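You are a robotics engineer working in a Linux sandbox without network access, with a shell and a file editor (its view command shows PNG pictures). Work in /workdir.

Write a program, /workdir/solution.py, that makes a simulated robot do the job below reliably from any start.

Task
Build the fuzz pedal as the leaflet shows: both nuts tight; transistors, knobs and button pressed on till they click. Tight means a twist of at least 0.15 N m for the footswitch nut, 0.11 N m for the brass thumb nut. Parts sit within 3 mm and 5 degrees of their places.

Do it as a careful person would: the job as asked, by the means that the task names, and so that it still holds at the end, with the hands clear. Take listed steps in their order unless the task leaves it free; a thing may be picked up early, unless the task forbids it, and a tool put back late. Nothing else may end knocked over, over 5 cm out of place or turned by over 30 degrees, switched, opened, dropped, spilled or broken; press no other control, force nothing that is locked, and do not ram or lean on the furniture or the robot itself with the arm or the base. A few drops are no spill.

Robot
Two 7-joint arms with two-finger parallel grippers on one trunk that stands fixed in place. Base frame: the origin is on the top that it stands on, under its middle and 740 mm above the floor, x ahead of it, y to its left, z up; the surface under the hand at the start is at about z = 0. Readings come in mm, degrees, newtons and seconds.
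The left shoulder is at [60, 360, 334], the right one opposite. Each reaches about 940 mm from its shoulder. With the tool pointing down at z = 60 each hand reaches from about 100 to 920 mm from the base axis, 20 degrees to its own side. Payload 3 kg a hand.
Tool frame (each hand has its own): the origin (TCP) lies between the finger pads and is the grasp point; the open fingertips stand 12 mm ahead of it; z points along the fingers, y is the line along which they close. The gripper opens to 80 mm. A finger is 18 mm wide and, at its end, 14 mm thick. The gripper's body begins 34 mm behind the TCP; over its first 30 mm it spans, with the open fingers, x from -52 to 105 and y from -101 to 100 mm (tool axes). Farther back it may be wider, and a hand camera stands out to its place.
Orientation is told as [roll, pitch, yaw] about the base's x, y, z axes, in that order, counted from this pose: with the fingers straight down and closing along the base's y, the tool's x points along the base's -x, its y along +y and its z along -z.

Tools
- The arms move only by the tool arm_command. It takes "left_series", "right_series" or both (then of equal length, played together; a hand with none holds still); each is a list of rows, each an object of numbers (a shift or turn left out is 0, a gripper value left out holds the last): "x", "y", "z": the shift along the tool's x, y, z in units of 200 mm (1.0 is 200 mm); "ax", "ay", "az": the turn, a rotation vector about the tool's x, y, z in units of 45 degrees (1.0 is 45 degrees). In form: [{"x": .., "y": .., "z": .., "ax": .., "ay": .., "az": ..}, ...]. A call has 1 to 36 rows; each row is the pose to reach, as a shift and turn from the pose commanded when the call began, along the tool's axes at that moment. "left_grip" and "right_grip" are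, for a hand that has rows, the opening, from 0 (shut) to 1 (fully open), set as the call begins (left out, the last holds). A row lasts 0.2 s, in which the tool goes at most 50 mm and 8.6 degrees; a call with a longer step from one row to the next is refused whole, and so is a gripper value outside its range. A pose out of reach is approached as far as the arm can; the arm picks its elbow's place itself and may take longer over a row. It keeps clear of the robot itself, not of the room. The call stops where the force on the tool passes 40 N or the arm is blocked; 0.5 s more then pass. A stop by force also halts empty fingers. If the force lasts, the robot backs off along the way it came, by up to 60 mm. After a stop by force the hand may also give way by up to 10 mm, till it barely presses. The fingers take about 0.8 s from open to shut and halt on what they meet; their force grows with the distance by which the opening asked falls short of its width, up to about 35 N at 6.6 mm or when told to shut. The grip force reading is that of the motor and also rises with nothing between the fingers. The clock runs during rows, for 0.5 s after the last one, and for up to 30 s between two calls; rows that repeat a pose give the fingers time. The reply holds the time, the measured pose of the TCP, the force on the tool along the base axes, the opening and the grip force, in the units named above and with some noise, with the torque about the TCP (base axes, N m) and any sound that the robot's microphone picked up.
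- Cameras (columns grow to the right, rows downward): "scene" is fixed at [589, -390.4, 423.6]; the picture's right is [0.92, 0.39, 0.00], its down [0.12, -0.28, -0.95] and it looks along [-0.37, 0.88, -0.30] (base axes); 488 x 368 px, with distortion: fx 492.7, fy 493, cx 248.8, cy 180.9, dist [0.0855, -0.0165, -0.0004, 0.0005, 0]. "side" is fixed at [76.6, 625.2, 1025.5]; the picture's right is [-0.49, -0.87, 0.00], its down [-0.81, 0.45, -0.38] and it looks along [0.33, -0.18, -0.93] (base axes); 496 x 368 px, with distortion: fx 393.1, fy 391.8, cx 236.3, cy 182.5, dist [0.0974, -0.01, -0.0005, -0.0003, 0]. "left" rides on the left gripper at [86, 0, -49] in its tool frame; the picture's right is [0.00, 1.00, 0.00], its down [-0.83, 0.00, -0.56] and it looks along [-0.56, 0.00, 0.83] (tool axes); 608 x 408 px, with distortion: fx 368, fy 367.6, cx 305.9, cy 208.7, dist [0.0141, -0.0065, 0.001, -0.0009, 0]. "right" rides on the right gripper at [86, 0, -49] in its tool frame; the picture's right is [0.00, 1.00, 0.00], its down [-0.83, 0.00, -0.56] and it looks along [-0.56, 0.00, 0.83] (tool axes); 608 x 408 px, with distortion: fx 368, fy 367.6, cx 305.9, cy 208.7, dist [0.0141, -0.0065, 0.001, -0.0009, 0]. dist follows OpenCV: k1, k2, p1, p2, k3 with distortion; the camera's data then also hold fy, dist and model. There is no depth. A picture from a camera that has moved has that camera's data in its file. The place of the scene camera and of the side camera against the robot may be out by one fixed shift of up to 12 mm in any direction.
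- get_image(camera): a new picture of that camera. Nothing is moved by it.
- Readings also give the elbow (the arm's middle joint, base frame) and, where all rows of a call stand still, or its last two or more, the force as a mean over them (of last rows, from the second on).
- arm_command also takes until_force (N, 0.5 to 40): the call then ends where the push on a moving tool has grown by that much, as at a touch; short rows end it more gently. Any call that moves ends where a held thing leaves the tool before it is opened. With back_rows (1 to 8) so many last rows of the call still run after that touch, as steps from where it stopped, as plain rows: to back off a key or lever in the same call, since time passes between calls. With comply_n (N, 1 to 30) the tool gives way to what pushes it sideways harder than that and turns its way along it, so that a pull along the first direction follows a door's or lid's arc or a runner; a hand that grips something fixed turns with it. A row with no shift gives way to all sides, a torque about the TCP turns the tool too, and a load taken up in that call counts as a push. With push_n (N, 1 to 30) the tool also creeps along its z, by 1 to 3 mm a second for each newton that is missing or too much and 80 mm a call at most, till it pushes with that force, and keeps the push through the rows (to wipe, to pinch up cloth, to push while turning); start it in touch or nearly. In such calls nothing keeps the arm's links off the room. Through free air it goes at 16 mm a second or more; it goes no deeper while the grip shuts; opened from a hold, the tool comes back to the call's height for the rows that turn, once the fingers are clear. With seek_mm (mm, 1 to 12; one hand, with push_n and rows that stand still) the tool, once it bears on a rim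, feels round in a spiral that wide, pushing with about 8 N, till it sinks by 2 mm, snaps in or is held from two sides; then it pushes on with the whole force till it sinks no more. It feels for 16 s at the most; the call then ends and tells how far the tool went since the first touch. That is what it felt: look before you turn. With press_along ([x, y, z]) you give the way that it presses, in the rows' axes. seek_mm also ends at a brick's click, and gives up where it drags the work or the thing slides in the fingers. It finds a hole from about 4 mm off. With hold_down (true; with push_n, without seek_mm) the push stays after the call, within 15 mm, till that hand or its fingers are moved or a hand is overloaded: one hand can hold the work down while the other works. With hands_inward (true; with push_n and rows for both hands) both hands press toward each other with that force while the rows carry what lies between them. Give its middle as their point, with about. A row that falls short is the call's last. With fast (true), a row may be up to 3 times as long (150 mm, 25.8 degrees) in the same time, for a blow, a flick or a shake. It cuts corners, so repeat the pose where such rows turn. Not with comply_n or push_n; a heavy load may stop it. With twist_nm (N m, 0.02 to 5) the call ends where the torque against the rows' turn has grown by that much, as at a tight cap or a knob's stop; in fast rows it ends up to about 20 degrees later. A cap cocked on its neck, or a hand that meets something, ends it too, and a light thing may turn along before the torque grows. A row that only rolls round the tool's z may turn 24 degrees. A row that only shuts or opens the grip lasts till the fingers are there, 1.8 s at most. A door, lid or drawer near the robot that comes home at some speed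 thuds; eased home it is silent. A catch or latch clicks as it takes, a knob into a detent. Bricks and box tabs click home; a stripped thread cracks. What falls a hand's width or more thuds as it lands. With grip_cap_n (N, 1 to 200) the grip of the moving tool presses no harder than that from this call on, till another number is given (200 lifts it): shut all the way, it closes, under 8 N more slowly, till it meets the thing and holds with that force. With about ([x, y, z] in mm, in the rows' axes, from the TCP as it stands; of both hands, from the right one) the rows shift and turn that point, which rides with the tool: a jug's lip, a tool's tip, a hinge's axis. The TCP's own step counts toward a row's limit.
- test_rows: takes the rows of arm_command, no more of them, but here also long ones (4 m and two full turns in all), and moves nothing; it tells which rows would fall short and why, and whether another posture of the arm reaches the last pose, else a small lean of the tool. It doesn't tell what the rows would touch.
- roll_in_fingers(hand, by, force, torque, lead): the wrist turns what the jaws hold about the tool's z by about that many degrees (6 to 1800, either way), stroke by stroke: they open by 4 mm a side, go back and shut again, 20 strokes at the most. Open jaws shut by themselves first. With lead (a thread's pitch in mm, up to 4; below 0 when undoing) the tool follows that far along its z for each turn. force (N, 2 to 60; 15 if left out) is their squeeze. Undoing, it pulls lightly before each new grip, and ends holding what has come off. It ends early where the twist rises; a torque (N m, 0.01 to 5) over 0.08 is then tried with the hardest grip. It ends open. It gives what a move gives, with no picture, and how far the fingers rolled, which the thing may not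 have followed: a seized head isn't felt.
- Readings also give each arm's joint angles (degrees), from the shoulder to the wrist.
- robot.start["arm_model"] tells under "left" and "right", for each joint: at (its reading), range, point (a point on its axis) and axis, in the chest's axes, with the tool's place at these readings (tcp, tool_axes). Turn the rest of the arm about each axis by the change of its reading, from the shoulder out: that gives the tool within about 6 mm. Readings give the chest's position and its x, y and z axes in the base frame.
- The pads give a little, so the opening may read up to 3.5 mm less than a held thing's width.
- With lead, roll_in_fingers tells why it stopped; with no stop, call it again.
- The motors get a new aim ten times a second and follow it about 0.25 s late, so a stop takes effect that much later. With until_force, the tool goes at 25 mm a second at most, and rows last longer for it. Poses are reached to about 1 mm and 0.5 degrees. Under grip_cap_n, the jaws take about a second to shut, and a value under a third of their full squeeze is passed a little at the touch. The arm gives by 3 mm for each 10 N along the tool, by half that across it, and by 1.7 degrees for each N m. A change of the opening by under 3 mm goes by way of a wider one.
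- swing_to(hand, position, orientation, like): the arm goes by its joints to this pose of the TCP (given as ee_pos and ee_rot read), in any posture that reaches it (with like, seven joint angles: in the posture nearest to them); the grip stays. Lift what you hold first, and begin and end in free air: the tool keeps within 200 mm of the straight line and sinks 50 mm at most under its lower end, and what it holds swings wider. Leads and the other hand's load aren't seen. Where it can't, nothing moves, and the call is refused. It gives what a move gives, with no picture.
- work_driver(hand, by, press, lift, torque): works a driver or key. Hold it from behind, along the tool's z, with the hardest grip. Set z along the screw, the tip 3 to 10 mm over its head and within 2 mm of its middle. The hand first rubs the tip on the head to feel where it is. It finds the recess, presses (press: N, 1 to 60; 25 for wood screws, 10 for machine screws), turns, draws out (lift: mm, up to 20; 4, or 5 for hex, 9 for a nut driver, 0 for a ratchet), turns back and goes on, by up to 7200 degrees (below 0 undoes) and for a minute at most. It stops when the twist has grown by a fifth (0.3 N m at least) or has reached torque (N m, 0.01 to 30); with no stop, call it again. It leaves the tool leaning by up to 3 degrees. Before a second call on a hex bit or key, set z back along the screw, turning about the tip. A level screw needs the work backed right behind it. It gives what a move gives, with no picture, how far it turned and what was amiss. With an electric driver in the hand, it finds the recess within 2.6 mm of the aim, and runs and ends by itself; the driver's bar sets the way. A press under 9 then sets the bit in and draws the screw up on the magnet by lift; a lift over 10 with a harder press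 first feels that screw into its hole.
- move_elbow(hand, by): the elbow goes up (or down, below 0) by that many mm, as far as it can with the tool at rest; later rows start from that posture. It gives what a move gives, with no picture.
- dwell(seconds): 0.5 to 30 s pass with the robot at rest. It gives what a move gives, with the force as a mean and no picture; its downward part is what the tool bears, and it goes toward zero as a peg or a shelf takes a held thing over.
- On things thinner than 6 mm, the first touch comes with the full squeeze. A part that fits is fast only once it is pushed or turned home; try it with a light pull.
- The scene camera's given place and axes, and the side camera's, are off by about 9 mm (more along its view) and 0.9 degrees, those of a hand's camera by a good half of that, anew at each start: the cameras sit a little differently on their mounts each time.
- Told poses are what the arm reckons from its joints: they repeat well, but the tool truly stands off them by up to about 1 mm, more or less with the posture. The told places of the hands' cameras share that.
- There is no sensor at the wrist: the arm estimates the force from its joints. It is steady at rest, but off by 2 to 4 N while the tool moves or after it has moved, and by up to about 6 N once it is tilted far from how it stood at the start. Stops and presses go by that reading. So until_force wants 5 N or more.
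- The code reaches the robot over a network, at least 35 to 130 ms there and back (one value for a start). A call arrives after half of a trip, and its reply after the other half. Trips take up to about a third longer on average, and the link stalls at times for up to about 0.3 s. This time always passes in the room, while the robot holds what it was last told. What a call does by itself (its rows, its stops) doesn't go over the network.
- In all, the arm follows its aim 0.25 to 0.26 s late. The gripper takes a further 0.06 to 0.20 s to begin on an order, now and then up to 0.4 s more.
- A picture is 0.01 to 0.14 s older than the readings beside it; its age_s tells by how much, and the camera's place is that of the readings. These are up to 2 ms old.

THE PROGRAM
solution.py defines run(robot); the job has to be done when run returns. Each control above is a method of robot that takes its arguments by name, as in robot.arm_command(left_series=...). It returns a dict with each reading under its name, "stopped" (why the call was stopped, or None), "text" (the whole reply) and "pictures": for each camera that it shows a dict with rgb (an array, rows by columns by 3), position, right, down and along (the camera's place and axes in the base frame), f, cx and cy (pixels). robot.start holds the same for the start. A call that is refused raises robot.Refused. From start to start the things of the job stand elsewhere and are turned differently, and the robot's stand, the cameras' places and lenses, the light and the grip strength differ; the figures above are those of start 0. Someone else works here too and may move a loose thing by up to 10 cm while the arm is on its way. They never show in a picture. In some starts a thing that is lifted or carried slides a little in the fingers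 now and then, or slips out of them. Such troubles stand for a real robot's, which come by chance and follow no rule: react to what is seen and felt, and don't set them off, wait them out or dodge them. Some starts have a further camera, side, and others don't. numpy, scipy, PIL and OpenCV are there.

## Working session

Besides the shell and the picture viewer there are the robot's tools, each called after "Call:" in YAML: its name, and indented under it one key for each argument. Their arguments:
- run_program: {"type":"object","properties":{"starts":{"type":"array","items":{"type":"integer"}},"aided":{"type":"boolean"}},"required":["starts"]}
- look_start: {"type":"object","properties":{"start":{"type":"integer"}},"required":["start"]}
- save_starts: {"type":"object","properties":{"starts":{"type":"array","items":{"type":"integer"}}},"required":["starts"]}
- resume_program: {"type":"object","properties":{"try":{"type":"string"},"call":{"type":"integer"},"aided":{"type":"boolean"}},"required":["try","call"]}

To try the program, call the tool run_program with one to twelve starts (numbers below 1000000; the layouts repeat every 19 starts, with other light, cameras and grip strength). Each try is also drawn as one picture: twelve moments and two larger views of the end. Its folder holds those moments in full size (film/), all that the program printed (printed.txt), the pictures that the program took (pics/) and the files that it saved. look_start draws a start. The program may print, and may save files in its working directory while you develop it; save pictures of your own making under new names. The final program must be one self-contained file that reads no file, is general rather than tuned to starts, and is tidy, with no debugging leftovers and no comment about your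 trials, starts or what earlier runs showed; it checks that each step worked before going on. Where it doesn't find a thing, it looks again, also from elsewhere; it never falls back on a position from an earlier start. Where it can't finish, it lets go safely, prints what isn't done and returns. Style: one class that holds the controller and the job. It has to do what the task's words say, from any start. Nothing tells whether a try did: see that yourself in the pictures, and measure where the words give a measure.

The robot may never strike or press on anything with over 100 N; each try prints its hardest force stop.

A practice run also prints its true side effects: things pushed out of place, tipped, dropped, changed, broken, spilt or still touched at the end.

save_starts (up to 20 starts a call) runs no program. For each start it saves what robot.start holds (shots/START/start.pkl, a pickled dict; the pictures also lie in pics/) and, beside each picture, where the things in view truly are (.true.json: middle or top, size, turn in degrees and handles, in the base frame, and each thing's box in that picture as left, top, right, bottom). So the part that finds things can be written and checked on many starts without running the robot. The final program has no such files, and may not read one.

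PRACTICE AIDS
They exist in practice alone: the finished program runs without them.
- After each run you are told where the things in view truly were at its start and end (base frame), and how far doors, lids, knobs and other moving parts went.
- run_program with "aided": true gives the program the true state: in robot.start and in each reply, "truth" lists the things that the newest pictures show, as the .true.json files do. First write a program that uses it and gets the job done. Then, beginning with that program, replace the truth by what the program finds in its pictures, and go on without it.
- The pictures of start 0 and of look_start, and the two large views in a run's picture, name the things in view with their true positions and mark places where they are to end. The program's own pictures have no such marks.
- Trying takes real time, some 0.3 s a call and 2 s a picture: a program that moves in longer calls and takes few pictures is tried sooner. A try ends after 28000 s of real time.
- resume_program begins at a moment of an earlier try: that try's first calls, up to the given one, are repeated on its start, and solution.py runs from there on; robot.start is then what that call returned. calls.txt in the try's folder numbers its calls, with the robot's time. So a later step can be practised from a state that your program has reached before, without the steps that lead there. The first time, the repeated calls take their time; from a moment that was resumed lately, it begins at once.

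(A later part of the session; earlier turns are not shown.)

```bash
cd /workdir && ls && wc -l src/*.py dev/*.py dev/*.sh && ls runs | tail -15
```

```text
__pycache__
dev
pics
runs
shots
solution.py
src
src_v1
start0
   203 src/00_head.py
    24 src/10_init.py
   359 src/20_arm.py
   228 src/30_see.py
   282 src/40_find.py
   297 src/50_handle.py
   248 src/60_job.py
    33 dev/ba.py
    16 dev/balls.py
    65 dev/dev0.py
    17 dev/e1.py
    15 dev/e10.py
    44 dev/e11.py
    14 dev/e12.py
    15 dev/e13.py
     5 dev/e14.py
     6 dev/e15.py
    25 dev/e16.py
    11 dev/e17.py
    26 dev/e18.py
    15 dev/e19.py
    37 dev/e2.py
    27 dev/e3.py
    28 dev/e4.py
    37 dev/e5.py
    20 dev/e6.py
    24 dev/e7.py
    26 dev/e8.py
    16 dev/e9.py
     6 dev/ed.py
     6 dev/full.py
   111 dev/geo.py
    29 dev/kin0.py
    41 dev/lib0.py
     6 dev/moved.py
    61 dev/off.py
     7 dev/prof.py
    11 dev/sheet.py
     8 dev/show.py
    18 dev/t1.py
     7 dev/t10.py
     6 dev/t11.py
     4 dev/t12.py
    14 dev/t13.py
    14 dev/t14.py
    23 dev/t15.py
    40 dev/t16.py
    14 dev/t17.py
     9 dev/t18.py
    11 dev/t19.py
    13 dev/t2.py
    12 dev/t20.py
    20 dev/t21.py
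    11 dev/t22.py
    10 dev/t23.py
    19 dev/t3.py
     8 dev/t4.py
    44 dev/t5.py
    15 dev/t6.py
     7 dev/t7.py
     7 dev/t8.py
     7 dev/t9.py
     9 dev/truth.py
    21 dev/why.py
     3 dev/all5.sh
     2 dev/mk.sh
     3 dev/p.sh
     3 dev/sb.sh
  2823 total
032_start68
032_start69
032_start70
032_start72
033_start22
033_start24
033_start26
033_start31
033_start76
034_start26
035_start31
036_start76
037_start76
038_start76
039_start76
```

```bash
cd /workdir && cat src/00_head.py src/10_init.py
```

```text
"""Build the fuzz pedal as its leaflet shows.

Lengths are in mm, poses are 4 x 4 matrices in the base frame. A part's frame has its origin under
its middle, z up and x towards the end of the pedal that carries the tall stud.
"""
import heapq
from itertools import islice
from types import SimpleNamespace

import cv2
import numpy as np
from scipy.spatial.transform import Rotation


def box(x, y, length, width, low, high):
    return ('box', x, y, length / 2, width / 2, low, high)


def cylinder(x, y, diameter, low, high, top_diameter=None):
    return ('cylinder', x, y, diameter / 2, (top_diameter or diameter) / 2, low, high)


def rim(x, y, diameter, height):
    return ('rim', x, y, diameter / 2, diameter / 2, height, height)


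def frame(x=0.0, y=0.0, z=0.0, yaw=0.0, pitch=0.0, roll=0.0):
    pose = np.eye(4)
    pose[:3, :3] = Rotation.from_euler('xyz', [roll, pitch, yaw], degrees=True).as_matrix()
    pose[:3, 3] = x, y, z
    return pose


def nudge(vector):
    """The pose made of a shift and a rotation vector in degrees."""
    pose = np.eye(4)
    pose[:3, :3] = cv2.Rodrigues(np.radians(np.array(vector[3:], float)))[0]
    pose[:3, 3] = vector[:3]
    return pose


def offset(start, end):
    """Shift and rotation vector (degrees) from one pose to another, along the first one's axes."""
    change = inverse(start) @ end
    return np.r_[change[:3, 3], Rotation.from_matrix(change[:3, :3]).as_rotvec(degrees=True)]


def carry(pose, points):
    moved = points @ np.swapaxes(pose[..., :3, :3], -1, -2)
    return moved + (pose[:3, 3] if pose.ndim == 2 else pose[:, None, :3, 3])


def above(pose, rise):
    """The tool pose drawn back along the fingers till it is so much higher."""
    pose = np.array(pose)
    pose[..., :3, 3] += pose[..., :3, 2] * rise / np.minimum(pose[..., 2:3, 2], -0.5)
    return pose


def heading(pose):
    return np.degrees(np.arctan2(pose[1, 0], pose[0, 0]))


def length(vectors):
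    return np.sqrt((np.asarray(vectors) ** 2).sum(-1))


def solid(*gaps):
    """Signed distance from a box, given the distances from its faces."""
    gaps = np.array(gaps)
    return np.sqrt((np.maximum(gaps, 0) ** 2).sum(0)) + np.minimum(gaps.max(0), 0)


def among(thing, things):
    return any(thing is other for other in things)


inverse = np.linalg.inv
BOTH = (1, -1)
HANDS = ('left', 'right')
FIXED = (0, 0, 0, 0, 0, 0)
DOWN = np.diag([-1.0, 1.0, -1.0, 1.0])

# The arm's links as (offset along x, twist about x, offset along z), and balls that cover each link.
LINKS = [(0, 0, 0), (0, -90, 0), (0, 90, 316), (82.5, 90, 0), (-82.5, -90, 384), (0, 90, 0), (88, 90, 0)]
WRIST_TO_TCP = 207
BALLS = np.array(
    [(0, 0, y, z, r) for y, z, r in ((-75, 0, 60), (-30, -50, 60), (0, -120, 60), (0, -180, 60))]
    + [(1, 0, y, z, r) for y, z, r in ((0, 75, 60), (-55, 35, 60), (-120, 0, 60), (-175, 0, 60))]
    + [(2, 0, 0, -85, 58), (2, 45, 30, -40, 56), (2, 82, 58, 0, 58)]
    + [(3, 0, 0, 56, 58), (3, -45, 45, 30, 56), (3, -82, 95, 0, 60)]
    + [(4, 0, 0, -220, 60), (4, 0, 45, -170, 50), (4, 0, 82, -120, 36), (4, 0, 92, -65, 40), (4, 0, 75, 0, 56)]
    + [(5, 0, 0, 5, 54), (5, 85, 32, 0, 52), (5, 88, -15, 0, 48), (6, 0, 0, 75, 48)]
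    + [(7, 0, y, z, r) for y in (-74, -38, 0, 38, 74) for z, r in ((-62, 30), (-95, 33))]
    + [(7, 0, 64, -122, 30), (7, 0, -64, -122, 30), (7, -28, 0, -62, 30), (7, -28, 0, -92, 30)]
    + [(7, 93, 0, -72, 25), (7, 50, 0, -100, 20), (7, 0, 0, -8, 20)], float)
HAND_CORNERS = np.array([(-52, y, z) for y in (-22, 0, 22) for z in (-46, -100)] + [(93.5, 0, -48), (112, 0, -80)]
                        + [(x, y, -38) for x in (-28, 28) for y in range(-100, 101, 25)])
# Points of the hand, and how far the robot keeps each from the axis of an arm's column.
KEEP_OFF = np.array([(x, y * side, z, r) for side in BOTH for x, y, z, r in (
    (0, 78, -49, 122), (-2, 82, -96, 118), (106, 9, -70, 101), (-47, 14, -49, 103), (9, 0, -126, 154), (0, 15, 0, 85))])
OUTER_BALLS = slice(18, None)
INNER_BALLS = slice(0, 9)
PARKED = np.radians([0, -30, 0, -105, 0, 90, 0])

SHAPES = {
    'base': [box(0, 0, 180, 64, 2.5, 6), box(-62, 0, 27.8, 27.8, 6, 24.7), box(-62, 0, 21.6, 21.6, 24.7, 24.7),
             cylinder(-14, 0, 6, 6, 43), cylinder(70, 0, 6, 6, 55.8)]
    + [cylinder(x, 20 * side, 5, 6, 26) for x in (-4, 64) for side in BOTH]
    + [box(30 + 26.6 * end, 0, 2.8, 33.6, 6, 13.7) for end in BOTH]
    + [box(30 + 20.1 * end, 15.4 * side, 15.8, 2.8, 6, 13.7) for end in BOTH for side in BOTH],
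    'battery': [box(0, 0, 48.5, 26.5, 0, 17.5)],
    'board': [box(0, 0, 103, 46, 0, 1.65), rim(-41.5, 0, 7.8, 1.65), rim(42.5, 0, 7.8, 1.65)]
    + [piece for side in BOTH for piece in (
        cylinder(-17.5, 13.5 * side, 16, 1.65, 6.1), rim(-17.5, 13.5 * side, 10.45, 6.1),
        cylinder(10.5, 14.5 * side, 15.8, 1.65, 18.15), cylinder(10.5, 14.5 * side, 6, 18.15, 34.8))],
    'transistor': [cylinder(0, 0, 9.5, 0, 14.3)],
    'spacer': [cylinder(0, 0, 13, 0, 16.4), rim(0, 0, 7, 16.4)],
    'footswitch': [box(0, 0, 19.6, 19.6, 0, 27), cylinder(0, 0, 11.2, 27, 40), cylinder(0, 0, 7.7, 40, 49)],
    'cover': [box(0, 0, 172, 56, 0, 43), rim(-62, 0, 13.4, 43), rim(70, 0, 7.5, 43),
              rim(38, 14.5, 8.75, 43), rim(38, -14.5, 8.75, 43)],
    'thumb nut': [cylinder(0, 0, 15.6, 0, 10), rim(0, 0, 6.7, 10)],
    'footswitch nut': [cylinder(0, 0, 23.2, 0, 8.4), rim(0, 0, 12.6, 8.4)],
    'knob': [cylinder(0, 0, 17, 0, 14, 15), rim(0, 0, 11, 14.3)],
    'button': [cylinder(0, 0, 22, 0, 10)],
    'guitar knob': [cylinder(0, 0, 23.5, 0, 15, 22), rim(0, 0, 17.2, 15.5)],
    'guitar switch tip': [cylinder(0, 0, 12, 0, 17.2, 6.4)],
}
# The colours of each kind of thing and where they show; the first one is where the search for it starts.
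PAINT = {
    'cover': [('yellow', rim(-42, 0, 8, 43)), ('yellow', box(0, 0, 164, 49, 43, 43)), ('plain', box(0, 0, 220, 104, 22, 22)),
              ('dark', rim(-62, 0, 3, 43))],
    'base': [('dark', rim(-62, 0, 8, 18)), ('dark', box(-62, 0, 24.5, 24.5, 24, 24)), ('dark', box(3.4, 0, 0.1, 30, 12, 12)),
             ('dark', box(56.6, 0, 0.1, 30, 12, 12)), ('not dark', box(-62, 0, 46, 54, 6, 6)), ('plain', box(30, 0, 24, 14, 6, 6))],
    'board': [('green', rim(32, 0, 4, 1)), ('green', box(0, 0, 97, 40, 1, 1)), ('plain', box(0, 0, 115, 58, 0, 0)),
              ('light', rim(-17.5, 13.5, 13.2, 6)), ('light', rim(-17.5, -13.5, 13.2, 6))],
    'battery': [('green', rim(16, 0, 4, 17.5)), ('green', box(0, 0, 42, 22, 17.5, 17.5)), ('plain', box(0, 0, 68, 46, 9, 9))],
    'footswitch': [('blue', rim(0, 0, 16, 14)), ('blue', box(0, 0, 17, 17, 26, 26)), ('plain', rim(0, 0, 50, 14))],
    'transistor': [('red', rim(0, 0, 4, 12)), ('plain', rim(0, 0, 24, 8))],
    'thumb nut': [('yellow', rim(0, 0, 12, 9)), ('plain', rim(0, 0, 28, 5))],
    'spacer': [('light', rim(0, 0, 10, 16.7)), ('not light', rim(0, 0, 2, 16.7)), ('not light', rim(0, 0, 24, 14))],
    'knob': [('light', rim(0, 0, 13.5, 14)), ('not light', rim(0, 0, 28, 10)), ('not dark', rim(0, 0, 4, 14.7))],
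    'footswitch nut': [('odd', rim(0, 0, 19, 9)), ('not light', rim(0, 0, 4, 9)), ('table', rim(0, 0, 42, 4)),
                       ('plain', rim(0, 0, 19, 9))],
    'button': [('dark', rim(0, 0, 17, 9)), ('dark', rim(0, 0, 7, 11)), ('not dark', rim(0, 0, 38, 5))],
    'guitar knob': [('dark', rim(0, 0, 21.5, 12)), ('not dark', rim(0, 0, 9, 15)), ('not dark', rim(0, 0, 42, 7))],
    'guitar switch tip': [('light', rim(0, 0, 4, 14)), ('not light', rim(0, 0, 20, 10))],
}
# Points that are white on the battery's label, and green when it lies the other way round.
LABEL = np.array([(x, y, 17.5) for x, y in ((-5.5, 5), (2.5, 8), (2.5, 2.3), (-1, 2.2), (-2.7, -5), (2, -6.7))])
ANY_TURN = tuple(range(0, 360, 15))
SYMMETRY = {'base': (0,), 'battery': (0,), 'board': (0,), 'cover': (0,), 'footswitch': (0, 90, 180, 270)}
SEARCH_TURNS = {**dict.fromkeys(SYMMETRY, (-6, -3, 0, 3, 6)), 'footswitch': range(-42, 45, 7)}
# How a part is held: where (x, y), how far the fingertips stay over its foot, its width there, and the hand's turns.
HOLDS = {
    'base': [(-14, 0, 30, 6, ANY_TURN[::2])],
    'battery': [(0, 0, 4, 26.5, (0, 180))],
    'board': [(10.5, 0, 5, 44.8, (0, 180))],
    'transistor': [(0, 0, 6.5, 9.6, (0,))],
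    'spacer': [(0, 0, 5, 13, (0,))],
    'footswitch': [(0, 0, 10, 19.8, (0,))],
    'cover': [(-34, 0, 20, 56, (0,)), (34, 0, 20, 56, (180,))],
    'thumb nut': [(0, 0, 2.5, 16, (0,))],
    'footswitch nut': [(0, 0, 2.5, 24, (0,))],
    'knob': [(0, 0, 3, 16.5, (0,))],
    'button': [(0, 0, 2.5, 22, (0,))],
}
# Further holds that serve to fetch a part from a tight corner, but not to fit it.
SPARE_HOLDS = {
    'base': [(-62, 0, 10, 27.8, (0, 90, 180, 270)), (70, 0, 40, 6, ANY_TURN[::2])],
    'battery': [(0, 0, 4, 48, (90, 270)), (14, 0, 4, 26.5, (0, 180)), (-14, 0, 4, 26.5, (0, 180))],
    'board': [(10.5, 14.5 * side, 20, 6, ANY_TURN[::2]) for side in BOTH],
    'transistor': [(0, 0, 2, 9.6, (0,))],
    'spacer': [(0, 0, 2, 13, (0,))],
    'footswitch': [(0, 0, 28, 11.8, (0, 22, 45, 68))],
    'cover': [(x, 0, 20, 56, (0, 180)) for x in (0, 54, -54, 74, -74)],
}
# Leans of the hand, each with how far the part then stands ahead of the grasp point.
LEANS = [(0, 0), (-18, 0), (20, 0), (-34, 0), (40, 0), (-34, 4), (55, 3), (-34, 7), (55, 7)]
PECKS = [(0, 0), (1, 0), (-1, 0), (0, 1), (0, -1), (1.4, 1), (-1.4, -1), (1.4, -1), (-1.4, 1), (2.2, 0), (-2.2, 0)]
CALIBRATION_VIEWS = [(0, 0, (-70, -20, 200)), (0, 0, (70, -20, 200)), (60, 30, (0, 0, 200)), (120, 0, (0, -55, 170)),
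                     (180, 25, (-70, -20, 210)), (180, 25, (70, -20, 210)), (240, 0, (0, 25, 220)), (300, 30, (0, -45, 190))]
HOVER = 72
ATTEMPTS = 7
WALL_GAP = 14
LARGE = ('cover', 'board', 'base')
# The leaflet's steps: part, what it goes on, its seat there, how far over the seat it is still clear, and the way.
STEPS = [SimpleNamespace(kind=kind, host=host, seat=frame(*seat), entry=entry, way=way) for kind, host, seat, entry, way in (
    ('battery', 'base', (30, 0, 6), 8, 'lay'),
    ('board', 'base', (27.5, 0, 26), 31, 'lay'),
    ('transistor', 'board', (-17.5, 13.5, 1.65), 4.5, 'press'),
    ('transistor', 'board', (-17.5, -13.5, 1.65), 4.5, 'press'),
    ('spacer', 'base', (-14, 0, 27.65), 16.5, 'lay'),
    ('spacer', 'base', (70, 0, 27.65), 29.5, 'lay'),
    ('footswitch', 'base', (-62, 0, 18), 7, 'lay'),
    ('cover', 'base', (0, 0, 6), 62, 'lay'),
    ('thumb nut', 'cover', (70, 0, 43), 8, 'screw'),
    ('footswitch nut', 'cover', (-62, 0, 43), 20, 'screw'),
    ('knob', 'cover', (38, 14.5, 45), 11, 'press'),
    ('knob', 'cover', (38, -14.5, 45), 11, 'press'),
    ('button', 'cover', (-62, 0, 54), 9, 'press'))]
TIGHT = {'thumb nut': 0.11, 'footswitch nut': 0.15}
STRANGERS = ['guitar knob'] * 3 + ['guitar switch tip']
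LEAFLET_LEAN = np.radians(27)
TRAVEL_FLOOR = 74


class PedalBuilder:
    """Controls both arms, finds the parts with the hand cameras and builds the pedal."""

    def __init__(self, robot):
        self.robot = robot
        self.wall = 530.0
        self.leaflet = frame(450, 600)
        self.things = [SimpleNamespace(kind=kind, pose=None, seat=None, near=None)
                       for kind in ['base'] + [step.kind for step in STEPS] + STRANGERS]
        self.things[0].seat = np.eye(4)
        self.random, self.whim = np.random.default_rng(1), 0.0
        self.known_edges, self.fittings, self.reserved = {}, [], []
        self.arms = [self.make_arm(hand) for hand in HANDS]

    def log(self, *words):
        print(*words)

    def trace(self, *words):
        pass
```

```bash
cd /workdir && cat src/20_arm.py
```

```text
    # ---------------------------------------------------------------- kinematics

    def make_arm(self, hand):
        model = self.robot.start['arm_model'][hand]
        side = -1 if hand == 'left' else 1
        sign = np.array([side, 1, side, -1, side, -1, side])
        zero = np.array([0, 0, 0, 0, 0, 180, 45 * side])
        limits = np.sort(np.radians(np.array(model['range']) * sign[:, None] + zero[:, None]), axis=1)
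        arm = SimpleNamespace(
            name=hand, sign=sign, zero=zero, low=limits[:, 0], high=limits[:, 1],
            shoulder=np.add(model['point'][0], self.robot.start['chest position']),
            flange=frame(z=WRIST_TO_TCP), calibrated=False, load=None, roadmap=None, refused=[],
            parked=PARKED + np.radians(zero) * (np.arange(7) == 6))
        arm.low[4], arm.high[4], arm.high[5] = np.radians([-135, 135, 195])
        self.note(self.robot.start, arm)
        arm.flange = frame(z=WRIST_TO_TCP, yaw=45 * round(heading(inverse(self.links(arm, arm.q)[0, 7]) @ arm.pose) / 45))
        arm.aim, arm.camera = arm.pose, inverse(arm.pose) @ self.camera_pose(self.robot.start['pictures'][hand])
        return arm

    @staticmethod
    def links(arm, postures):
        """The frames of the seven links and of the tool, for each posture."""
        postures = np.atleast_2d(postures)
        frames = np.zeros((len(postures), 8, 4, 4))
        pose = np.eye(4)
        pose[:3, 3] = arm.shoulder
        for joint, (along, twist, up) in enumerate(LINKS):
            c, s = np.cos(postures[:, joint]), np.sin(postures[:, joint])
            ct, st = np.cos(np.radians(twist)), np.sin(np.radians(twist))
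            step = np.zeros((len(postures), 4, 4))
            step[:, :3, 0] = np.c_[c, s * ct, s * st]
            step[:, :3, 1] = np.c_[-s, c * ct, c * st]
            step[:, :3, 2] = 0, -st, ct
            step[:, :, 3] = along, -st * up, ct * up, 1
            pose = frames[:, joint] = pose @ step
        frames[:, 7] = pose @ arm.flange
        return frames

    @staticmethod
    def postures(arm, poses, step=5):
        """All postures that give the tool poses, by the last joint's angle, and the pose that each one gives."""
        last = np.arange(arm.low[6] + 0.05, arm.high[6], np.radians(step))
        index = np.repeat(np.arange(len(poses)), len(last))
        q7 = np.tile(last, len(poses))[:, None]
        hub = (np.asarray(poses) @ inverse(arm.flange))[index]
        x6 = hub[:, :3, 0] * np.cos(q7) - hub[:, :3, 1] * np.sin(q7)
        y6 = -hub[:, :3, 2]
        z6 = np.cross(x6, y6)
        reach = hub[:, :3, 3] - LINKS[6][0] * x6 - arm.shoulder
        bend, upper, fore = LINKS[3][0], LINKS[2][2], LINKS[4][2]
        a, b = np.hypot(upper, bend), np.hypot(fore, bend)
        found = []

        def dot(u, v):
            return (u * v).sum(1, keepdims=True)

        with np.errstate(invalid='ignore', divide='ignore'):
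            q4 = np.arccos((a * a + b * b - dot(reach, reach)) / (2 * a * b))
            q4 += np.arctan2(upper, bend) + np.arctan2(fore, bend) - 2 * np.pi
            across = bend * (np.cos(q4) - 1) + upper * np.sin(q4)
            along = fore - bend * np.sin(q4) + upper * np.cos(q4)
            spread = np.arccos(along / np.hypot(dot(reach, x6), dot(reach, y6)))
            for wrist in BOTH:
                q6 = (np.arctan2(dot(reach, x6), dot(reach, y6)) + wrist * spread + 1) % (2 * np.pi) - 1
                z5 = x6 * np.sin(q6) + y6 * np.cos(q6)
                x4 = (reach - along * z5) / across
                q5 = np.arctan2(dot(x4, z6), dot(x4, x6 * np.cos(q6) - y6 * np.sin(q6)))
                z3, x3 = x4 * np.sin(q4) + z5 * np.cos(q4), x4 * np.cos(q4) - z5 * np.sin(q4)
                for lean in BOTH:
                    q1, q2 = np.arctan2(lean * z3[:, 1:2], lean * z3[:, :1]), lean * np.arccos(z3[:, 2:])
                    x2 = np.c_[np.cos(q1) * np.cos(q2), np.sin(q1) * np.cos(q2), -np.sin(q2)]
                    q3 = np.arctan2(x3[:, 1:2] * np.cos(q1) - x3[:, :1] * np.sin(q1), dot(x3, x2))
                    found.append(np.c_[q1, q2, q3, q4, q5, q6, q7])
        found, index = np.vstack(found), np.tile(index, 4)
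        valid = ((found > arm.low + 0.04) & (found < arm.high - 0.04)).all(1)
        return found[valid], index[valid]

    def follow(self, arm, postures, poses):
        """The postures that the arm takes on a short straight move to the poses, and whether it gets there."""
        postures = np.atleast_2d(postures).copy()
        for _ in range(10):
            frames = self.links(arm, postures)
            tool = frames[:, 7]
            turn = Rotation.from_matrix(poses[..., :3, :3] @ tool[:, :3, :3].transpose(0, 2, 1)).as_rotvec()
            error = np.c_[(poses[..., :3, 3] - tool[:, :3, 3]) / 300, turn]
            axes = frames[:, :7, :3, 2]
            rates = np.concatenate([np.cross(axes, tool[:, None, :3, 3] - frames[:, :7, :3, 3]) / 300, axes], 2)
            step = rates @ np.linalg.solve(rates.transpose(0, 2, 1) @ rates + 1e-4 * np.eye(6), error[..., None])
            step = step[..., 0] * np.minimum(1, 0.3 / (np.abs(step).max(1) + 1e-9))
            postures += step
            if np.abs(error).max() < 1e-3:
                break
        inside = ((postures > arm.low + 0.015) & (postures < arm.high - 0.015)).all(1)
        return postures, inside & (np.abs(error).max(1) < 3e-3)

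    def balls(self, arm, postures):
        frames = self.links(arm, postures)[:, BALLS[:, 0].astype(int)]
        return (frames[..., :3, :3] @ BALLS[:, 1:4, None])[..., 0] + frames[..., :3, 3]

    # ---------------------------------------------------------------- clearances

    def room_gap(self, points):
        """Distance of points from the walls, the leaflets, the mast and the feet of both arms."""
        x, y, z = np.moveaxis(points, -1, 0)
        u, v, _ = np.moveaxis(carry(inverse(self.leaflet), points), -1, 0)
        gaps = [self.wall - y, y + 540, self.leaflet[0, 3] + 205 - x,
                solid(z * np.sin(LEAFLET_LEAN) - u * np.cos(LEAFLET_LEAN), v - 210, z - 268),
                solid(np.hypot(x, y) - 50, z - 70), solid(np.abs(x + 24) - 96, np.abs(y) - 28, np.abs(z - 92) - 16),
                np.hypot(x + 15 + 0.1 * z, y) - 28]
        for arm in self.arms:
            ahead, aside = x - arm.shoulder[0], y - arm.shoulder[1]
            gaps.append(solid(np.hypot(ahead - np.clip(ahead, -90, 0), aside) - 73 + 0.08 * z.clip(0, 140), z - 140))
            gaps.append(solid(np.abs(ahead + 70) - 88, np.abs(aside) - 94, z - 22))
        return np.min(gaps, 0)

    def tool_gap(self, poses, load=None, floor=-100.0):
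        """The least distance of the hand and its load from the room, and from the zone that the robot keeps free."""
        hand = BALLS[BALLS[:, 0] == 7]
        balls, marks = carry(poses, hand[:, 1:4]), carry(poses, KEEP_OFF[:, :3])
        gaps = np.minimum(self.room_gap(balls), balls[..., 2] - floor) - hand[:, 4]
        gaps[:, -1] += 10
        gaps = [gaps] + [length(marks[..., :2] - arm.shoulder[:2] * (1.07, 0.983)) - KEEP_OFF[:, 3] + 2 for arm in self.arms]
        if load:
            points = carry(poses @ load.grip, self.cloud(load.kind, 25))
            gaps.append(np.minimum(self.room_gap(points) + 8, points[..., 2] - floor))
        return np.hstack(gaps).min(1)

    def arm_gap(self, arm, postures, floor=-100.0, beside=None):
        """The least distance of the arm from the room and the robot, and of the hand and its load from a floor.

        The other arm is taken as parked, unless its posture is given.
        """
        postures = np.atleast_2d(postures)
        balls, radius = self.balls(arm, postures), BALLS[:, 4]
        other, limb = self.other(arm), (BALLS[:, 0] > 0) & (BALLS[:, 0] < 7)
        gap = (np.minimum(self.room_gap(balls[:, limb]), balls[:, limb, 2] - 25) - radius[limb]).min(1)
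        folded = np.degrees(postures[:, 3] - 0.3 * postures[:, 4]) + 179
        gap = np.min([gap, self.wall - 60 - balls[:, 0, 1], 5 + 6 * folded], 0)
        for mine, theirs, sizes in ((OUTER_BALLS, balls[:, INNER_BALLS], radius[INNER_BALLS] + 8),
                                    (slice(4, None), self.balls(other, other.parked if beside is None else beside), radius + 5)):
            own = balls[:, mine]
            square = (own ** 2).sum(2)[:, :, None] + (theirs ** 2).sum(2)[:, None] - 2 * own @ theirs.transpose(0, 2, 1)
            gap = np.minimum(gap, (np.sqrt(square.clip(0)) - radius[mine, None] - sizes).min((1, 2)))
        return np.minimum(gap, self.tool_gap(self.links(arm, postures)[:, 7], arm.load, floor))

    def cloud(self, kind, step=3.0):
        """Points on a part's edges and sides and, for the cover, on its top."""
        solids = SHAPES[kind] + [rim(x, y, 2 * a, z) for form, x, y, a, _, low, high in SHAPES[kind] if form == 'cylinder'
                                 for z in np.arange(low + 2 * step, high, 2 * step)]
        if kind == 'cover':
            solids.append(box(0, 0, 140, 20, 43, 43))
        return self.edges(solids, step)[:, :3]

    def hand_gap(self, poses, opening, things):
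        """For each tool pose, how near the hand is to the things; below zero if it meets the table."""
        poses, half = np.asarray(poses), opening / 2
        corners = np.vstack([HAND_CORNERS] + [(x, side * (half + 14), 12) for x in (-9, 9) for side in BOTH])
        gaps = np.where(carry(poses, corners)[..., 2].min(1) > 1, 100.0, -1.0)
        for thing in things:
            near = (length(thing.pose[:3, 3] - poses[:, :3, 3]) < 300) & (gaps > 0)
            points = carry(thing.pose, self.cloud(thing.kind))
            x, y, z = np.moveaxis((points - poses[near, None, :3, 3]) @ poses[near, :3, :3], -1, 0)
            y = np.abs(y)
            parts = [solid(np.abs(x) - 9, np.abs(y - half - 7) - 7, z - 12), solid(np.abs(x) - 32, y - 102, z + 34),
                     solid(np.abs(x) - 11, np.abs(y - half - 15) - 11, z + 10), solid(np.abs(x - 26) - 78, y - 22, z + 46),
                     solid(np.hypot(x, y) - 58, z + 110)]
            gaps[near] = np.minimum(gaps[near], np.min(parts, (0, 2)))
        return gaps

    def other(self, arm):
        return self.arms[arm is self.arms[0]]

    @staticmethod
    def idle(arm):
        return np.abs(arm.q - arm.parked).max() < 0.3

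    # ---------------------------------------------------------------- moving

    @staticmethod
    def note(reply, arm):
        roll, pitch, yaw = reply[arm.name + '_ee_rot']
        arm.pose = frame(*reply[arm.name + '_ee_pos'], yaw, pitch, roll) @ DOWN
        arm.q = np.radians(np.array(reply[arm.name + '_joint angles']) * arm.sign + arm.zero)
        arm.gap = reply[arm.name + '_finger_gap']
        arm.force = np.array(reply[arm.name + '_force'])
        arm.twist = reply[arm.name + '_wrist_torque'][2]

    def call(self, control, **arguments):
        reply = getattr(self.robot, control)(**arguments)
        for arm in self.arms:
            self.note(reply, arm)
        return reply

    def send(self, arm, changes, opening=None, **options):
        """Play rows of shifts and turns; the reply tells whether they were stopped."""
        options[arm.name + '_series'] = [dict(zip(('x', 'y', 'z', 'ax', 'ay', 'az'), row.tolist()))
                                         for row in np.array(changes) / np.repeat([200, 45], 3)]
        if opening is not None:
            options[arm.name + '_grip'] = float(np.clip(opening / 80, 0, 1))
        reply = self.call('arm_command', **options)
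        arm.aim = arm.pose if reply['stopped'] or 'out of reach' in reply['text'] else arm.aim @ nudge(changes[-1])
        self.check_load(arm, reply)
        if reply['stopped'] and not options.keys() & {'until_force', 'twist_nm'}:
            raise RuntimeError('the hand was stopped on its way')
        return reply

    def check_load(self, arm, reply):
        if arm.load and (arm.gap < arm.load.width - 3 or 'left the tool' in str(reply['stopped'])):
            thing, arm.load = arm.load, None
            self.lose(thing, arm.pose[:3, 3])
            raise RuntimeError(f'the {thing.kind} slipped out of the fingers')

    def move(self, arm, *poses, step=35.0, opening=None, **options):
        """Take the tool straight to one pose after the other."""
        rows = [np.zeros(6)]
        for pose in poses:
            leg = offset(arm.aim, pose) - rows[-1]
            count = int(np.clip(np.ceil(max(length(leg[:3]) / step, length(leg[3:]) / 7)), 1, 36 // len(poses)))
            rows += list(rows[-1] + np.linspace(0, 1, count + 1)[1:, None] * leg)
        return self.send(arm, rows[1:] or rows, opening, **options)

    def roll(self, arm, angle, opening=None, push=0.0, **options):
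        """Set the fingers, then roll the tool about its own axis, pushed so much farther along it."""
        angles = np.linspace(0, angle, int(abs(angle) / 23) + 2)
        rows = [(0, 0, push * (turned != 0) * (1 + abs(turned) / 600), 0, 0, turned) for turned in angles]
        return self.send(arm, rows, opening, **options)

    def settle(self, arm, pose):
        """Go to a pose in free air and take out what the arm is then still off by."""
        reply = self.move(arm, pose)
        for _ in range(2):
            error = offset(arm.pose, pose)
            if reply['stopped'] or length(error[:2]) < 0.6 and abs(error[2]) < 1.5 and length(error[3:]) < 0.5:
                break
            reply = self.move(arm, arm.aim @ nudge(error))
        return reply

    @staticmethod
    def allowed(arm, postures):
        """Which postures are not like one to which the robot refused to swing."""
        return np.all([np.abs(postures - old).max(1) > 0.35 for old in arm.refused] + [np.ones(len(postures))], 0)

    def route(self, arm, goal):
        """Postures by which the arm can swing to the goal, clear of everything, or None."""
        def gaps(postures):
            return self.arm_gap(arm, postures, TRAVEL_FLOOR - 20, self.other(arm).q)

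        ends = np.array([arm.q, goal])
        margin = min(20.0, gaps(ends).min() - 2)
        if arm.roadmap is None:
            random = np.random.default_rng(0)
            side = np.sign(arm.shoulder[1])
            poses = [frame(x, y * side, z, yaw) @ DOWN for x, y, z, yaw in
                     random.uniform([150, -100, 200, -180], [560, 480, 620, 180], (400, 4))]
            arm.roadmap = random.permutation(self.postures(arm, poses, 25)[0])[:900]
        tools = self.links(arm, ends)[:, 7]
        nodes = [arm.parked[None], arm.roadmap]
        for shift in ((0, 0, 30), (0, 0, 60), (0, 0, 130), (60, 0, 100), (-50, 0, 100), (60, -60, 100), (60, 60, 100)):
            lifted, reached = self.follow(arm, ends, frame(*shift) @ tools)
            nodes.append(lifted[reached])
        nodes = np.vstack(nodes)
        nodes = np.vstack([ends, nodes[(gaps(nodes) > 25) & self.allowed(arm, nodes)]])
        weights = np.array([1.5, 1.5, 1.5, 1.2, 1, 1, 0.5])
        remaining = length((nodes - goal) * weights)
        tolls = 0.3 + bool(arm.load) * (self.links(arm, nodes)[:, 7, 2, 3] - tools[:, 2, 3].max()).clip(0) / 100
        queue, parents = [(0.0, 0.0, 0, 0)], {}
        for _ in range(4000):
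            if not queue:
                break
            _, cost, node, parent = heapq.heappop(queue)
            if node in parents:
                continue
            count = int(np.abs(nodes[node] - nodes[parent]).max() / 0.05) + 2
            leg = np.linspace(nodes[parent], nodes[node], count)
            near = np.minimum(length(leg - ends[0]), length(leg - ends[1]))
            if node and (gaps(leg) < np.minimum(20, margin + 30 * near)).any():
                continue
            parents[node] = parent
            if node == 1:
                path = [1]
                while path[0]:
                    path.insert(0, parents[path[0]])
                return nodes[path]
            costs = cost + length((nodes - nodes[node]) * weights) + tolls
            for after in np.r_[1, np.argsort(costs + remaining)[:30], np.argsort(costs)[:30]]:
                heapq.heappush(queue, (costs[after] + 1.5 * remaining[after], costs[after], after, node))
        return None

    def swing(self, arm, start, end):
        """Swing along one leg of a route, in halves where need be; False if the arm did not get to its end."""
        track = self.links(arm, np.linspace(start, end, 9))[:, 7]
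        bow = track[:, :3, 3] - np.linspace(track[0, :3, 3], track[-1, :3, 3], 9)
        angles = Rotation.from_matrix((track[-1] @ DOWN)[:3, :3]).as_euler('xyz', degrees=True)
        reply = None
        if length(bow).max() < 120 and track[:, 2, 3].min() > track[[0, -1], 2, 3].min() - 30:
            try:
                reply = self.call('swing_to', hand=arm.name, position=track[-1, :3, 3].tolist(),
                                  orientation=angles.tolist(), like=((np.degrees(end) - arm.zero) * arm.sign).tolist())
            except self.robot.Refused as refusal:
                self.trace('swing refused', refusal, arm, np.degrees(arm.q).round(1).tolist(), np.degrees(end).round(1).tolist())
        if reply is None:
            middle = (start + end) / 2
            return np.abs(end - start).max() > 0.3 and self.swing(arm, start, middle) and self.swing(arm, middle, end)
        there = not reply['stopped'] and length(offset(arm.pose, track[-1])[:3]) < 8
        self.trace('swing', arm, end, there)
        arm.aim = track[-1] if there else arm.pose
        self.check_load(arm, reply)
        return there

    def travel(self, arm, goal):
        """Park the other arm and swing to a posture; False if there is no way."""
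        other = self.other(arm)
        if goal is not arm.parked and not self.idle(other) and not self.travel(other, other.parked):
            return False
        for _ in range(3):
            if np.abs(arm.q - goal).max() < 0.01:
                return True
            path = self.route(arm, goal)
            if path is None:
                break
            missed = next((end for start, end in zip(path, path[1:]) if not self.swing(arm, start, end)), None)
            if missed is None:
                return True
            if (missed == goal).all():
                break
            arm.refused.append(missed)
        arm.refused.append(goal)
        return False

    def options(self, arm, poses, rise=0.0, margin=5.0, start=None):
        """The best posture for each tool pose that the arm can take and also reach from `rise` above it.

        Gives (cost, index of the pose, posture above it), cheapest first. Postures like `start` are cheaper.
        """
        poses = np.reshape(poses, (-1, 4, 4))
        free = np.flatnonzero(self.tool_gap(poses) > margin) if len(poses) else []
        if not len(free):
            return []
        low, index = self.postures(arm, poses[free], 5 if len(free) < 40 else 10)
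        if not len(low):
            return []
        index = free[index]
        slack = np.minimum(low - arm.low, arm.high - low)
        cost = (np.clip(0.45 - slack, 0, None) ** 2).sum(1) * 25 + 0.25 * (low[:, [2, 4]] ** 2).sum(1)
        cost += 8 * np.clip(low[:, 3] + 0.8, 0, None) + self.whim * self.random.random(len(poses))[index]
        cost += 0.12 * length(low - arm.q) if start is None else 0.6 * length((low - start) * (1, 1, 1, 1, 1, 1, 0.3))
        gap = np.concatenate([self.arm_gap(arm, low[first:first + 500]) for first in range(0, len(low), 500)])
        cost += ((45 - gap).clip(0) / 20) ** 2 + ((15 - gap).clip(0) / 4) ** 2
        order = np.lexsort((cost, index))
        order = order[gap[order] > margin]
        order = order[np.arange(len(order)) - np.searchsorted(index[order], index[order]) < 8]
        high, index, cost = low[order], index[order], cost[order]
        for share in (0.5, 1) if rise and len(order) else ():
            high, reached = self.follow(arm, high, above(poses[index], rise * share))
            cost = np.where(reached & (self.arm_gap(arm, high) > margin), cost, np.inf)
        best, usable = {}, np.flatnonzero(np.isfinite(cost) & self.allowed(arm, high))
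        for i in usable[np.argsort(cost[usable])]:
            best.setdefault(index[i], (cost[i], index[i], high[i]))
        return list(best.values())
```

```bash
cd /workdir && cat src/30_see.py
```

```text
    # ---------------------------------------------------------------- seeing

    def look(self, arm):
        picture = self.robot.get_image(camera=arm.name)['pictures'][arm.name]
        return self.make_view(arm, picture)

    @staticmethod
    def make_view(arm, picture):
        rgb = cv2.GaussianBlur(np.asarray(picture['rgb'], np.float32), (0, 0), 0.6)
        fingers = [box(0, side * (arm.gap / 2 + 8), 20, 17, -40, 13) for side in BOTH]
        screens = [(fingers, np.eye(4))] + ([(SHAPES[arm.load.kind], arm.load.grip)] if arm.load else [])
        return SimpleNamespace(
            arm=arm, tool=arm.pose, rgb=rgb, screens=screens, load=arm.load, lines=None, tints=None,
            focal=np.array([picture['f'], picture.get('fy', picture['f'])]),
            centre=np.array([picture['cx'], picture['cy']]), bend=picture.get('dist', np.zeros(5)))

    @staticmethod
    def project(view, points, into=None):
        local = carry(inverse(view.tool @ view.arm.camera) if into is None else into, points)
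        depth = np.maximum(local[..., 2], 1)
        x, y = local[..., 0] / depth, local[..., 1] / depth
        square = np.minimum(x * x + y * y, 2)
        k1, k2, p1, p2 = view.bend[:4]
        scale = 1 + square * (k1 + k2 * square) + 2 * (p2 * x + p1 * y)
        return np.stack([(x * scale + p2 * square) * view.focal[0] + view.centre[0],
                         (y * scale + p1 * square) * view.focal[1] + view.centre[1]], -1)

    @staticmethod
    def framed(view, pixels, border=5):
        height, width = np.array(view.rgb.shape[:2]) - 1
        return (np.abs(pixels[..., 0] - width / 2) < width / 2 - border) & (np.abs(pixels[..., 1] - height / 2) < height / 2 - border)

    @staticmethod
    def sample(view, pixels, image=None):
        grid = pixels.reshape(len(pixels), -1, 2).astype(np.float32)
        values = cv2.remap(view.rgb if image is None else image, grid, None, cv2.INTER_LINEAR)
        return values.reshape(*pixels.shape[:-1], -1)

    @staticmethod
    def stroke(start, end, step):
        """Points along a straight edge, each with its direction."""
        span = np.subtract(end, start)
        size = length(span)
        count = int(np.ceil(size / step / (1 + size / 80)))
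        return np.r_[start, span / max(size, 1e-6)] + np.r_[span, 0, 0, 0] * ((np.arange(count) + 0.5) / max(count, 1))[:, None]

    def edges(self, solids, step):
        """Points on the edges of the solids, each with its direction."""
        key, found = (*solids, step), []
        if key not in self.known_edges:
            for form, x, y, a, b, low, high in solids:
                if form == 'box':
                    ring = [(x - a, y - b), (x + a, y - b), (x + a, y + b), (x - a, y + b)]
                    for corner, before in zip(ring, ring[-1:] + ring):
                        found.append(self.stroke((*corner, low), (*corner, high), step))
                        found += [self.stroke((*corner, z), (*before, z), step) for z in {low, high}]
                else:
                    turn = np.linspace(0, 2 * np.pi, max(12, int(2 * np.pi * a / step)), endpoint=False)
                    c, s = np.cos(turn), np.sin(turn)
                    found += [np.c_[x + r * c, y + r * s, z + 0 * c, -s, c, 0 * c] for z, r in {(low, a), (high, b)}]
            self.known_edges[key] = np.vstack(found)
        return self.known_edges[key]

    def flanks(self, solids, eye, step):
        """Points on the sides of the cylinders as they are seen from the eye, each with its direction."""
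        found = [np.zeros((0, 6))]
        for _, x, y, a, b, low, high in (each for each in solids if each[0] == 'cylinder'):
            toward = np.arctan2(eye[1] - y, eye[0] - x)
            aside = np.arccos(a / max(a, np.hypot(eye[0] - x, eye[1] - y)))
            for angle in (toward - aside, toward + aside):
                c, s = np.cos(angle), np.sin(angle)
                found.append(self.stroke((x + a * c, y + a * s, low), (x + b * c, y + b * s, high), step))
        return np.vstack(found)

    @staticmethod
    def hidden(points, eye, solids, grow=-0.1):
        """Which points have one of the solids between them and the eye."""
        rays = eye - points
        rays[np.abs(rays) < 1e-9] = 1e-9
        covered = np.zeros(len(points), bool)
        for form, x, y, a, b, low, high in solids:
            if low == high:
                continue
            if form == 'cylinder':
                a = b = min(a, b)
            one = (np.array([x - a - grow, y - b - grow, low - 0.01]) - points) / rays
            two = (np.array([x + a + grow, y + b + grow, high + grow]) - points) / rays
            enter, leave = np.minimum(one, two), np.maximum(one, two)
            if form == 'cylinder':
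                off = points[:, :2] - (x, y)
                square, mixed = (rays[:, :2] ** 2).sum(1), (off * rays[:, :2]).sum(1)
                root = np.sqrt(np.maximum(mixed ** 2 - square * ((off ** 2).sum(1) - (a + grow) ** 2), 0))
                enter[:, :2], leave[:, :2] = ((-mixed - root) / square)[:, None], ((root - mixed) / square)[:, None]
            covered |= np.maximum(enter.max(1), 0) < np.minimum(leave.min(1), 1)
        return covered

    @staticmethod
    def round_off(points, directions, eye, radius=2.0):
        """The battery's edge points moved onto the outline of its rounded edges, and which ones lie on it."""
        half = np.abs(points).max(0) / (1, 1, 2)
        points = points - (0, 0, half[2])
        core = points.clip(radius - half, half - radius)
        normals = np.cross(directions, eye - core - (0, 0, half[2]))
        normals *= np.sign((normals * (points - core)).sum(1, keepdims=True)) / length(normals)[:, None]
        seen = (normals * (points - core) >= 0).all(1) & ((points == core).sum(1) == 1)
        return core + radius * normals + (0, 0, half[2]), seen

    def in_sight(self, view, points, thing=None):
        """Which points are in the picture and not behind the fingers, their load or a known thing."""
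        eye = (view.tool @ view.arm.camera)[:3, 3]
        seen = self.framed(view, self.project(view, points))
        screens = [(solids, view.tool @ pose) for solids, pose in view.screens[:1 if thing and thing is view.load else 2]]
        screens += [(SHAPES[other.kind], other.pose) for other in self.known(thing)
                    if len(points) and length(other.pose[:3, 3] - points).min() < 160]
        for solids, pose in screens:
            into = inverse(pose)
            seen &= ~self.hidden(carry(into, points), carry(into, eye), solids, 0.3)
        return seen

    def outline(self, view, thing, pose=None, step=1.2):
        """The thing's edge points that show in the picture: in its own frame, as pixels, and their normals."""
        pose = thing.pose if pose is None else pose
        eye = (inverse(pose) @ view.tool @ view.arm.camera)[:3, 3]
        points, directions = np.hsplit(np.vstack([self.edges(SHAPES[thing.kind], step), self.flanks(SHAPES[thing.kind], eye, step)]), 2)
        if thing.kind == 'battery':
            points, seen = self.round_off(points, directions, eye)
        else:
            seen = ~self.hidden(points, eye, SHAPES[thing.kind])
        seen &= self.in_sight(view, carry(pose, points), thing)
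        pixels = self.project(view, carry(pose, points[seen]))
        along = self.project(view, carry(pose, points[seen] + 0.05 * directions[seen])) - pixels
        return points[seen], pixels, along[:, ::-1] * (-1, 1) / (length(along)[:, None] + 1e-9)

    def nearest_edges(self, view, pixels, normals, reach):
        """How far along its normal each pixel is from an edge in the picture, and how clear that edge is."""
        steps = np.arange(-reach - 1, reach + 1.01, 0.5)
        colours = self.sample(view, pixels[:, None] + steps[:, None] * normals[:, None])
        slope = length(colours[:, 2:] - colours[:, :-2])
        contrast = slope / (colours[:, 1:-1].mean(2) + 25)
        peaks = (slope[:, 1:-1] >= slope[:, :-2]) & (slope[:, 1:-1] > slope[:, 2:])
        merit = peaks * np.minimum(contrast[:, 1:-1], 0.3) * np.exp(-1.5 * (steps[2:-2] / reach) ** 2)
        rows, best = np.arange(len(pixels)), merit.argmax(1) + 1
        before, peak, after = slope[rows, best - 1], slope[rows, best], slope[rows, best + 1]
        misses = steps[best + 1] + 0.25 * (before - after) / np.minimum(before - 2 * peak + after, -1e-6)
        return misses, np.clip((contrast[rows, best] - 0.03) / 0.1, 0, 1) * peaks.any(1)

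    def fit(self, things, views, spread, camera_spread=FIXED, reaches=(4, 2.5, 1.5, 1.5), guides=None):
        """Shift the things, and the camera on its mount, till their edges lie on those of the pictures.

        The spreads say how far each may be off along and about its axes. Gives the share of edge
        points that were found, and their number.
        """
        arm = views[0].arm
        stiffness = 2 / (np.r_[np.tile(spread, len(things)), camera_spread] + 1e-4) ** 2
        total = np.zeros(len(stiffness))
        for reach in reaches:
            blocks = []
            for number, thing in enumerate(things):
                for view, guide in zip(views, guides or views):
                    points, pixels, normals = self.outline(view, thing)
                    if len(points) < 4:
                        continue
                    into = inverse(view.tool @ arm.camera) @ thing.pose
                    local = carry(into, points)
                    pull = np.c_[normals, -(normals * local[:, :2]).sum(1) / local[:, 2]] * view.focal[0] / local[:, 2:]
                    rates = np.zeros((len(points), len(total)))
                    own = pull @ into[:3, :3]
                    rates[:, 6 * number:6 * number + 6] = np.c_[own, np.radians(np.cross(points, own))]
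                    rates[:, -6:] = -np.c_[pull, np.radians(np.cross(local, pull))]
                    misses, clear = self.nearest_edges(view, pixels, normals, reach)
                    if guides:
                        misses, clear = ((self.project(view, points, guide) - pixels) * normals).sum(1), clear * 0 + 1
                    blocks.append((rates, misses, clear))
            if not blocks:
                return 0.0, 0
            rates, misses, clear = map(np.concatenate, zip(*blocks))
            change = np.zeros(len(total))
            for _ in range(8):
                weighted = rates.T * (clear / (1 + ((misses - rates @ change) / (reach / 3.5)) ** 2) ** 2)
                change = np.linalg.solve(weighted @ rates + np.diag(stiffness), weighted @ misses - stiffness * total)
            total += change
            for thing, own in zip(things, change.reshape(-1, 6)):
                thing.pose = thing.pose @ nudge(own)
            arm.camera = arm.camera @ nudge(change[-6:])
        return np.mean(np.minimum(2 * clear, 1) * (np.abs(misses - rates @ change) < 0.9)), len(misses)

    @staticmethod
    def line_maps(view):
        """For two tolerances and eight directions, how clearly (0 to 255) an edge with that normal is near each pixel."""
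        if view.lines is None:
            level = cv2.blur(view.rgb.mean(2), (3, 3)) + 25
            across, down = (cv2.Sobel(view.rgb, -1, *order, scale=1 / 8) / level[..., None] for order in ((1, 0), (0, 1)))
            maps = []
            for angle in np.arange(8) * np.pi / 8:
                c, s = float(np.cos(angle)), float(np.sin(angle))
                normal, along = (np.sqrt(cv2.transform(slope * slope, np.ones((1, 3))))
                                 for slope in (across * c + down * s, down * c - across * s))
                merit = np.clip((normal - 1.3 * along - 0.015) * 2550, 0, 255).astype(np.uint8)
                maps.append([cv2.GaussianBlur(cv2.dilate(merit, np.ones((size, size))), (0, 0), 0.5 * size) for size in (3, 6)])
            view.lines = np.swapaxes(maps, 0, 1)
        return view.lines

    def match(self, view, thing, pose, shifts, tolerance):
        """How well the thing's edges fit the picture at each shift from the pose."""
        points, _, normals = self.outline(view, thing, pose, 2.5)
        if len(points) < 8:
            return np.zeros(len(shifts))
        keep = slice(None, None, len(points) // 120 + 1)
        pixels = self.project(view, carry(pose, points[keep]) + shifts[:, None])
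        turn = np.round(np.arctan2(normals[keep, 1], normals[keep, 0]) * 8 / np.pi).astype(int) % 8
        inside = self.framed(view, pixels, 1)
        columns, rows = np.moveaxis(np.round(pixels).astype(int) * inside[..., None], -1, 0)
        return (self.line_maps(view)[tolerance][turn, rows, columns] * inside).mean(1) / 255

    def search(self, view, thing, radius, turns=(0,)):
        """Put the thing where it fits the picture best, within the radius and among the turns."""
        pixel = length((view.tool @ view.arm.camera - thing.pose)[:3, 3]) / view.focal[0]
        tolerance = int(radius > 25 * pixel)
        steps = np.arange(0, radius, (2 * tolerance + 1.5) * pixel)
        steps = np.r_[-steps[:0:-1], steps]
        shifts = np.stack(np.meshgrid(steps, steps, 0), -1).reshape(-1, 3)
        shifts = shifts[length(shifts) <= radius]
        poses = [frame(*thing.pose[:3, 3], turn) @ frame(*-thing.pose[:3, 3]) @ thing.pose for turn in turns]
        scores = np.array([self.match(view, thing, pose, shifts, tolerance) for pose in poses])
        turn, shift = np.unravel_index(scores.argmax(), scores.shape)
        thing.pose = frame(*shifts[shift]) @ poses[turn]
        return scores.max()
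```

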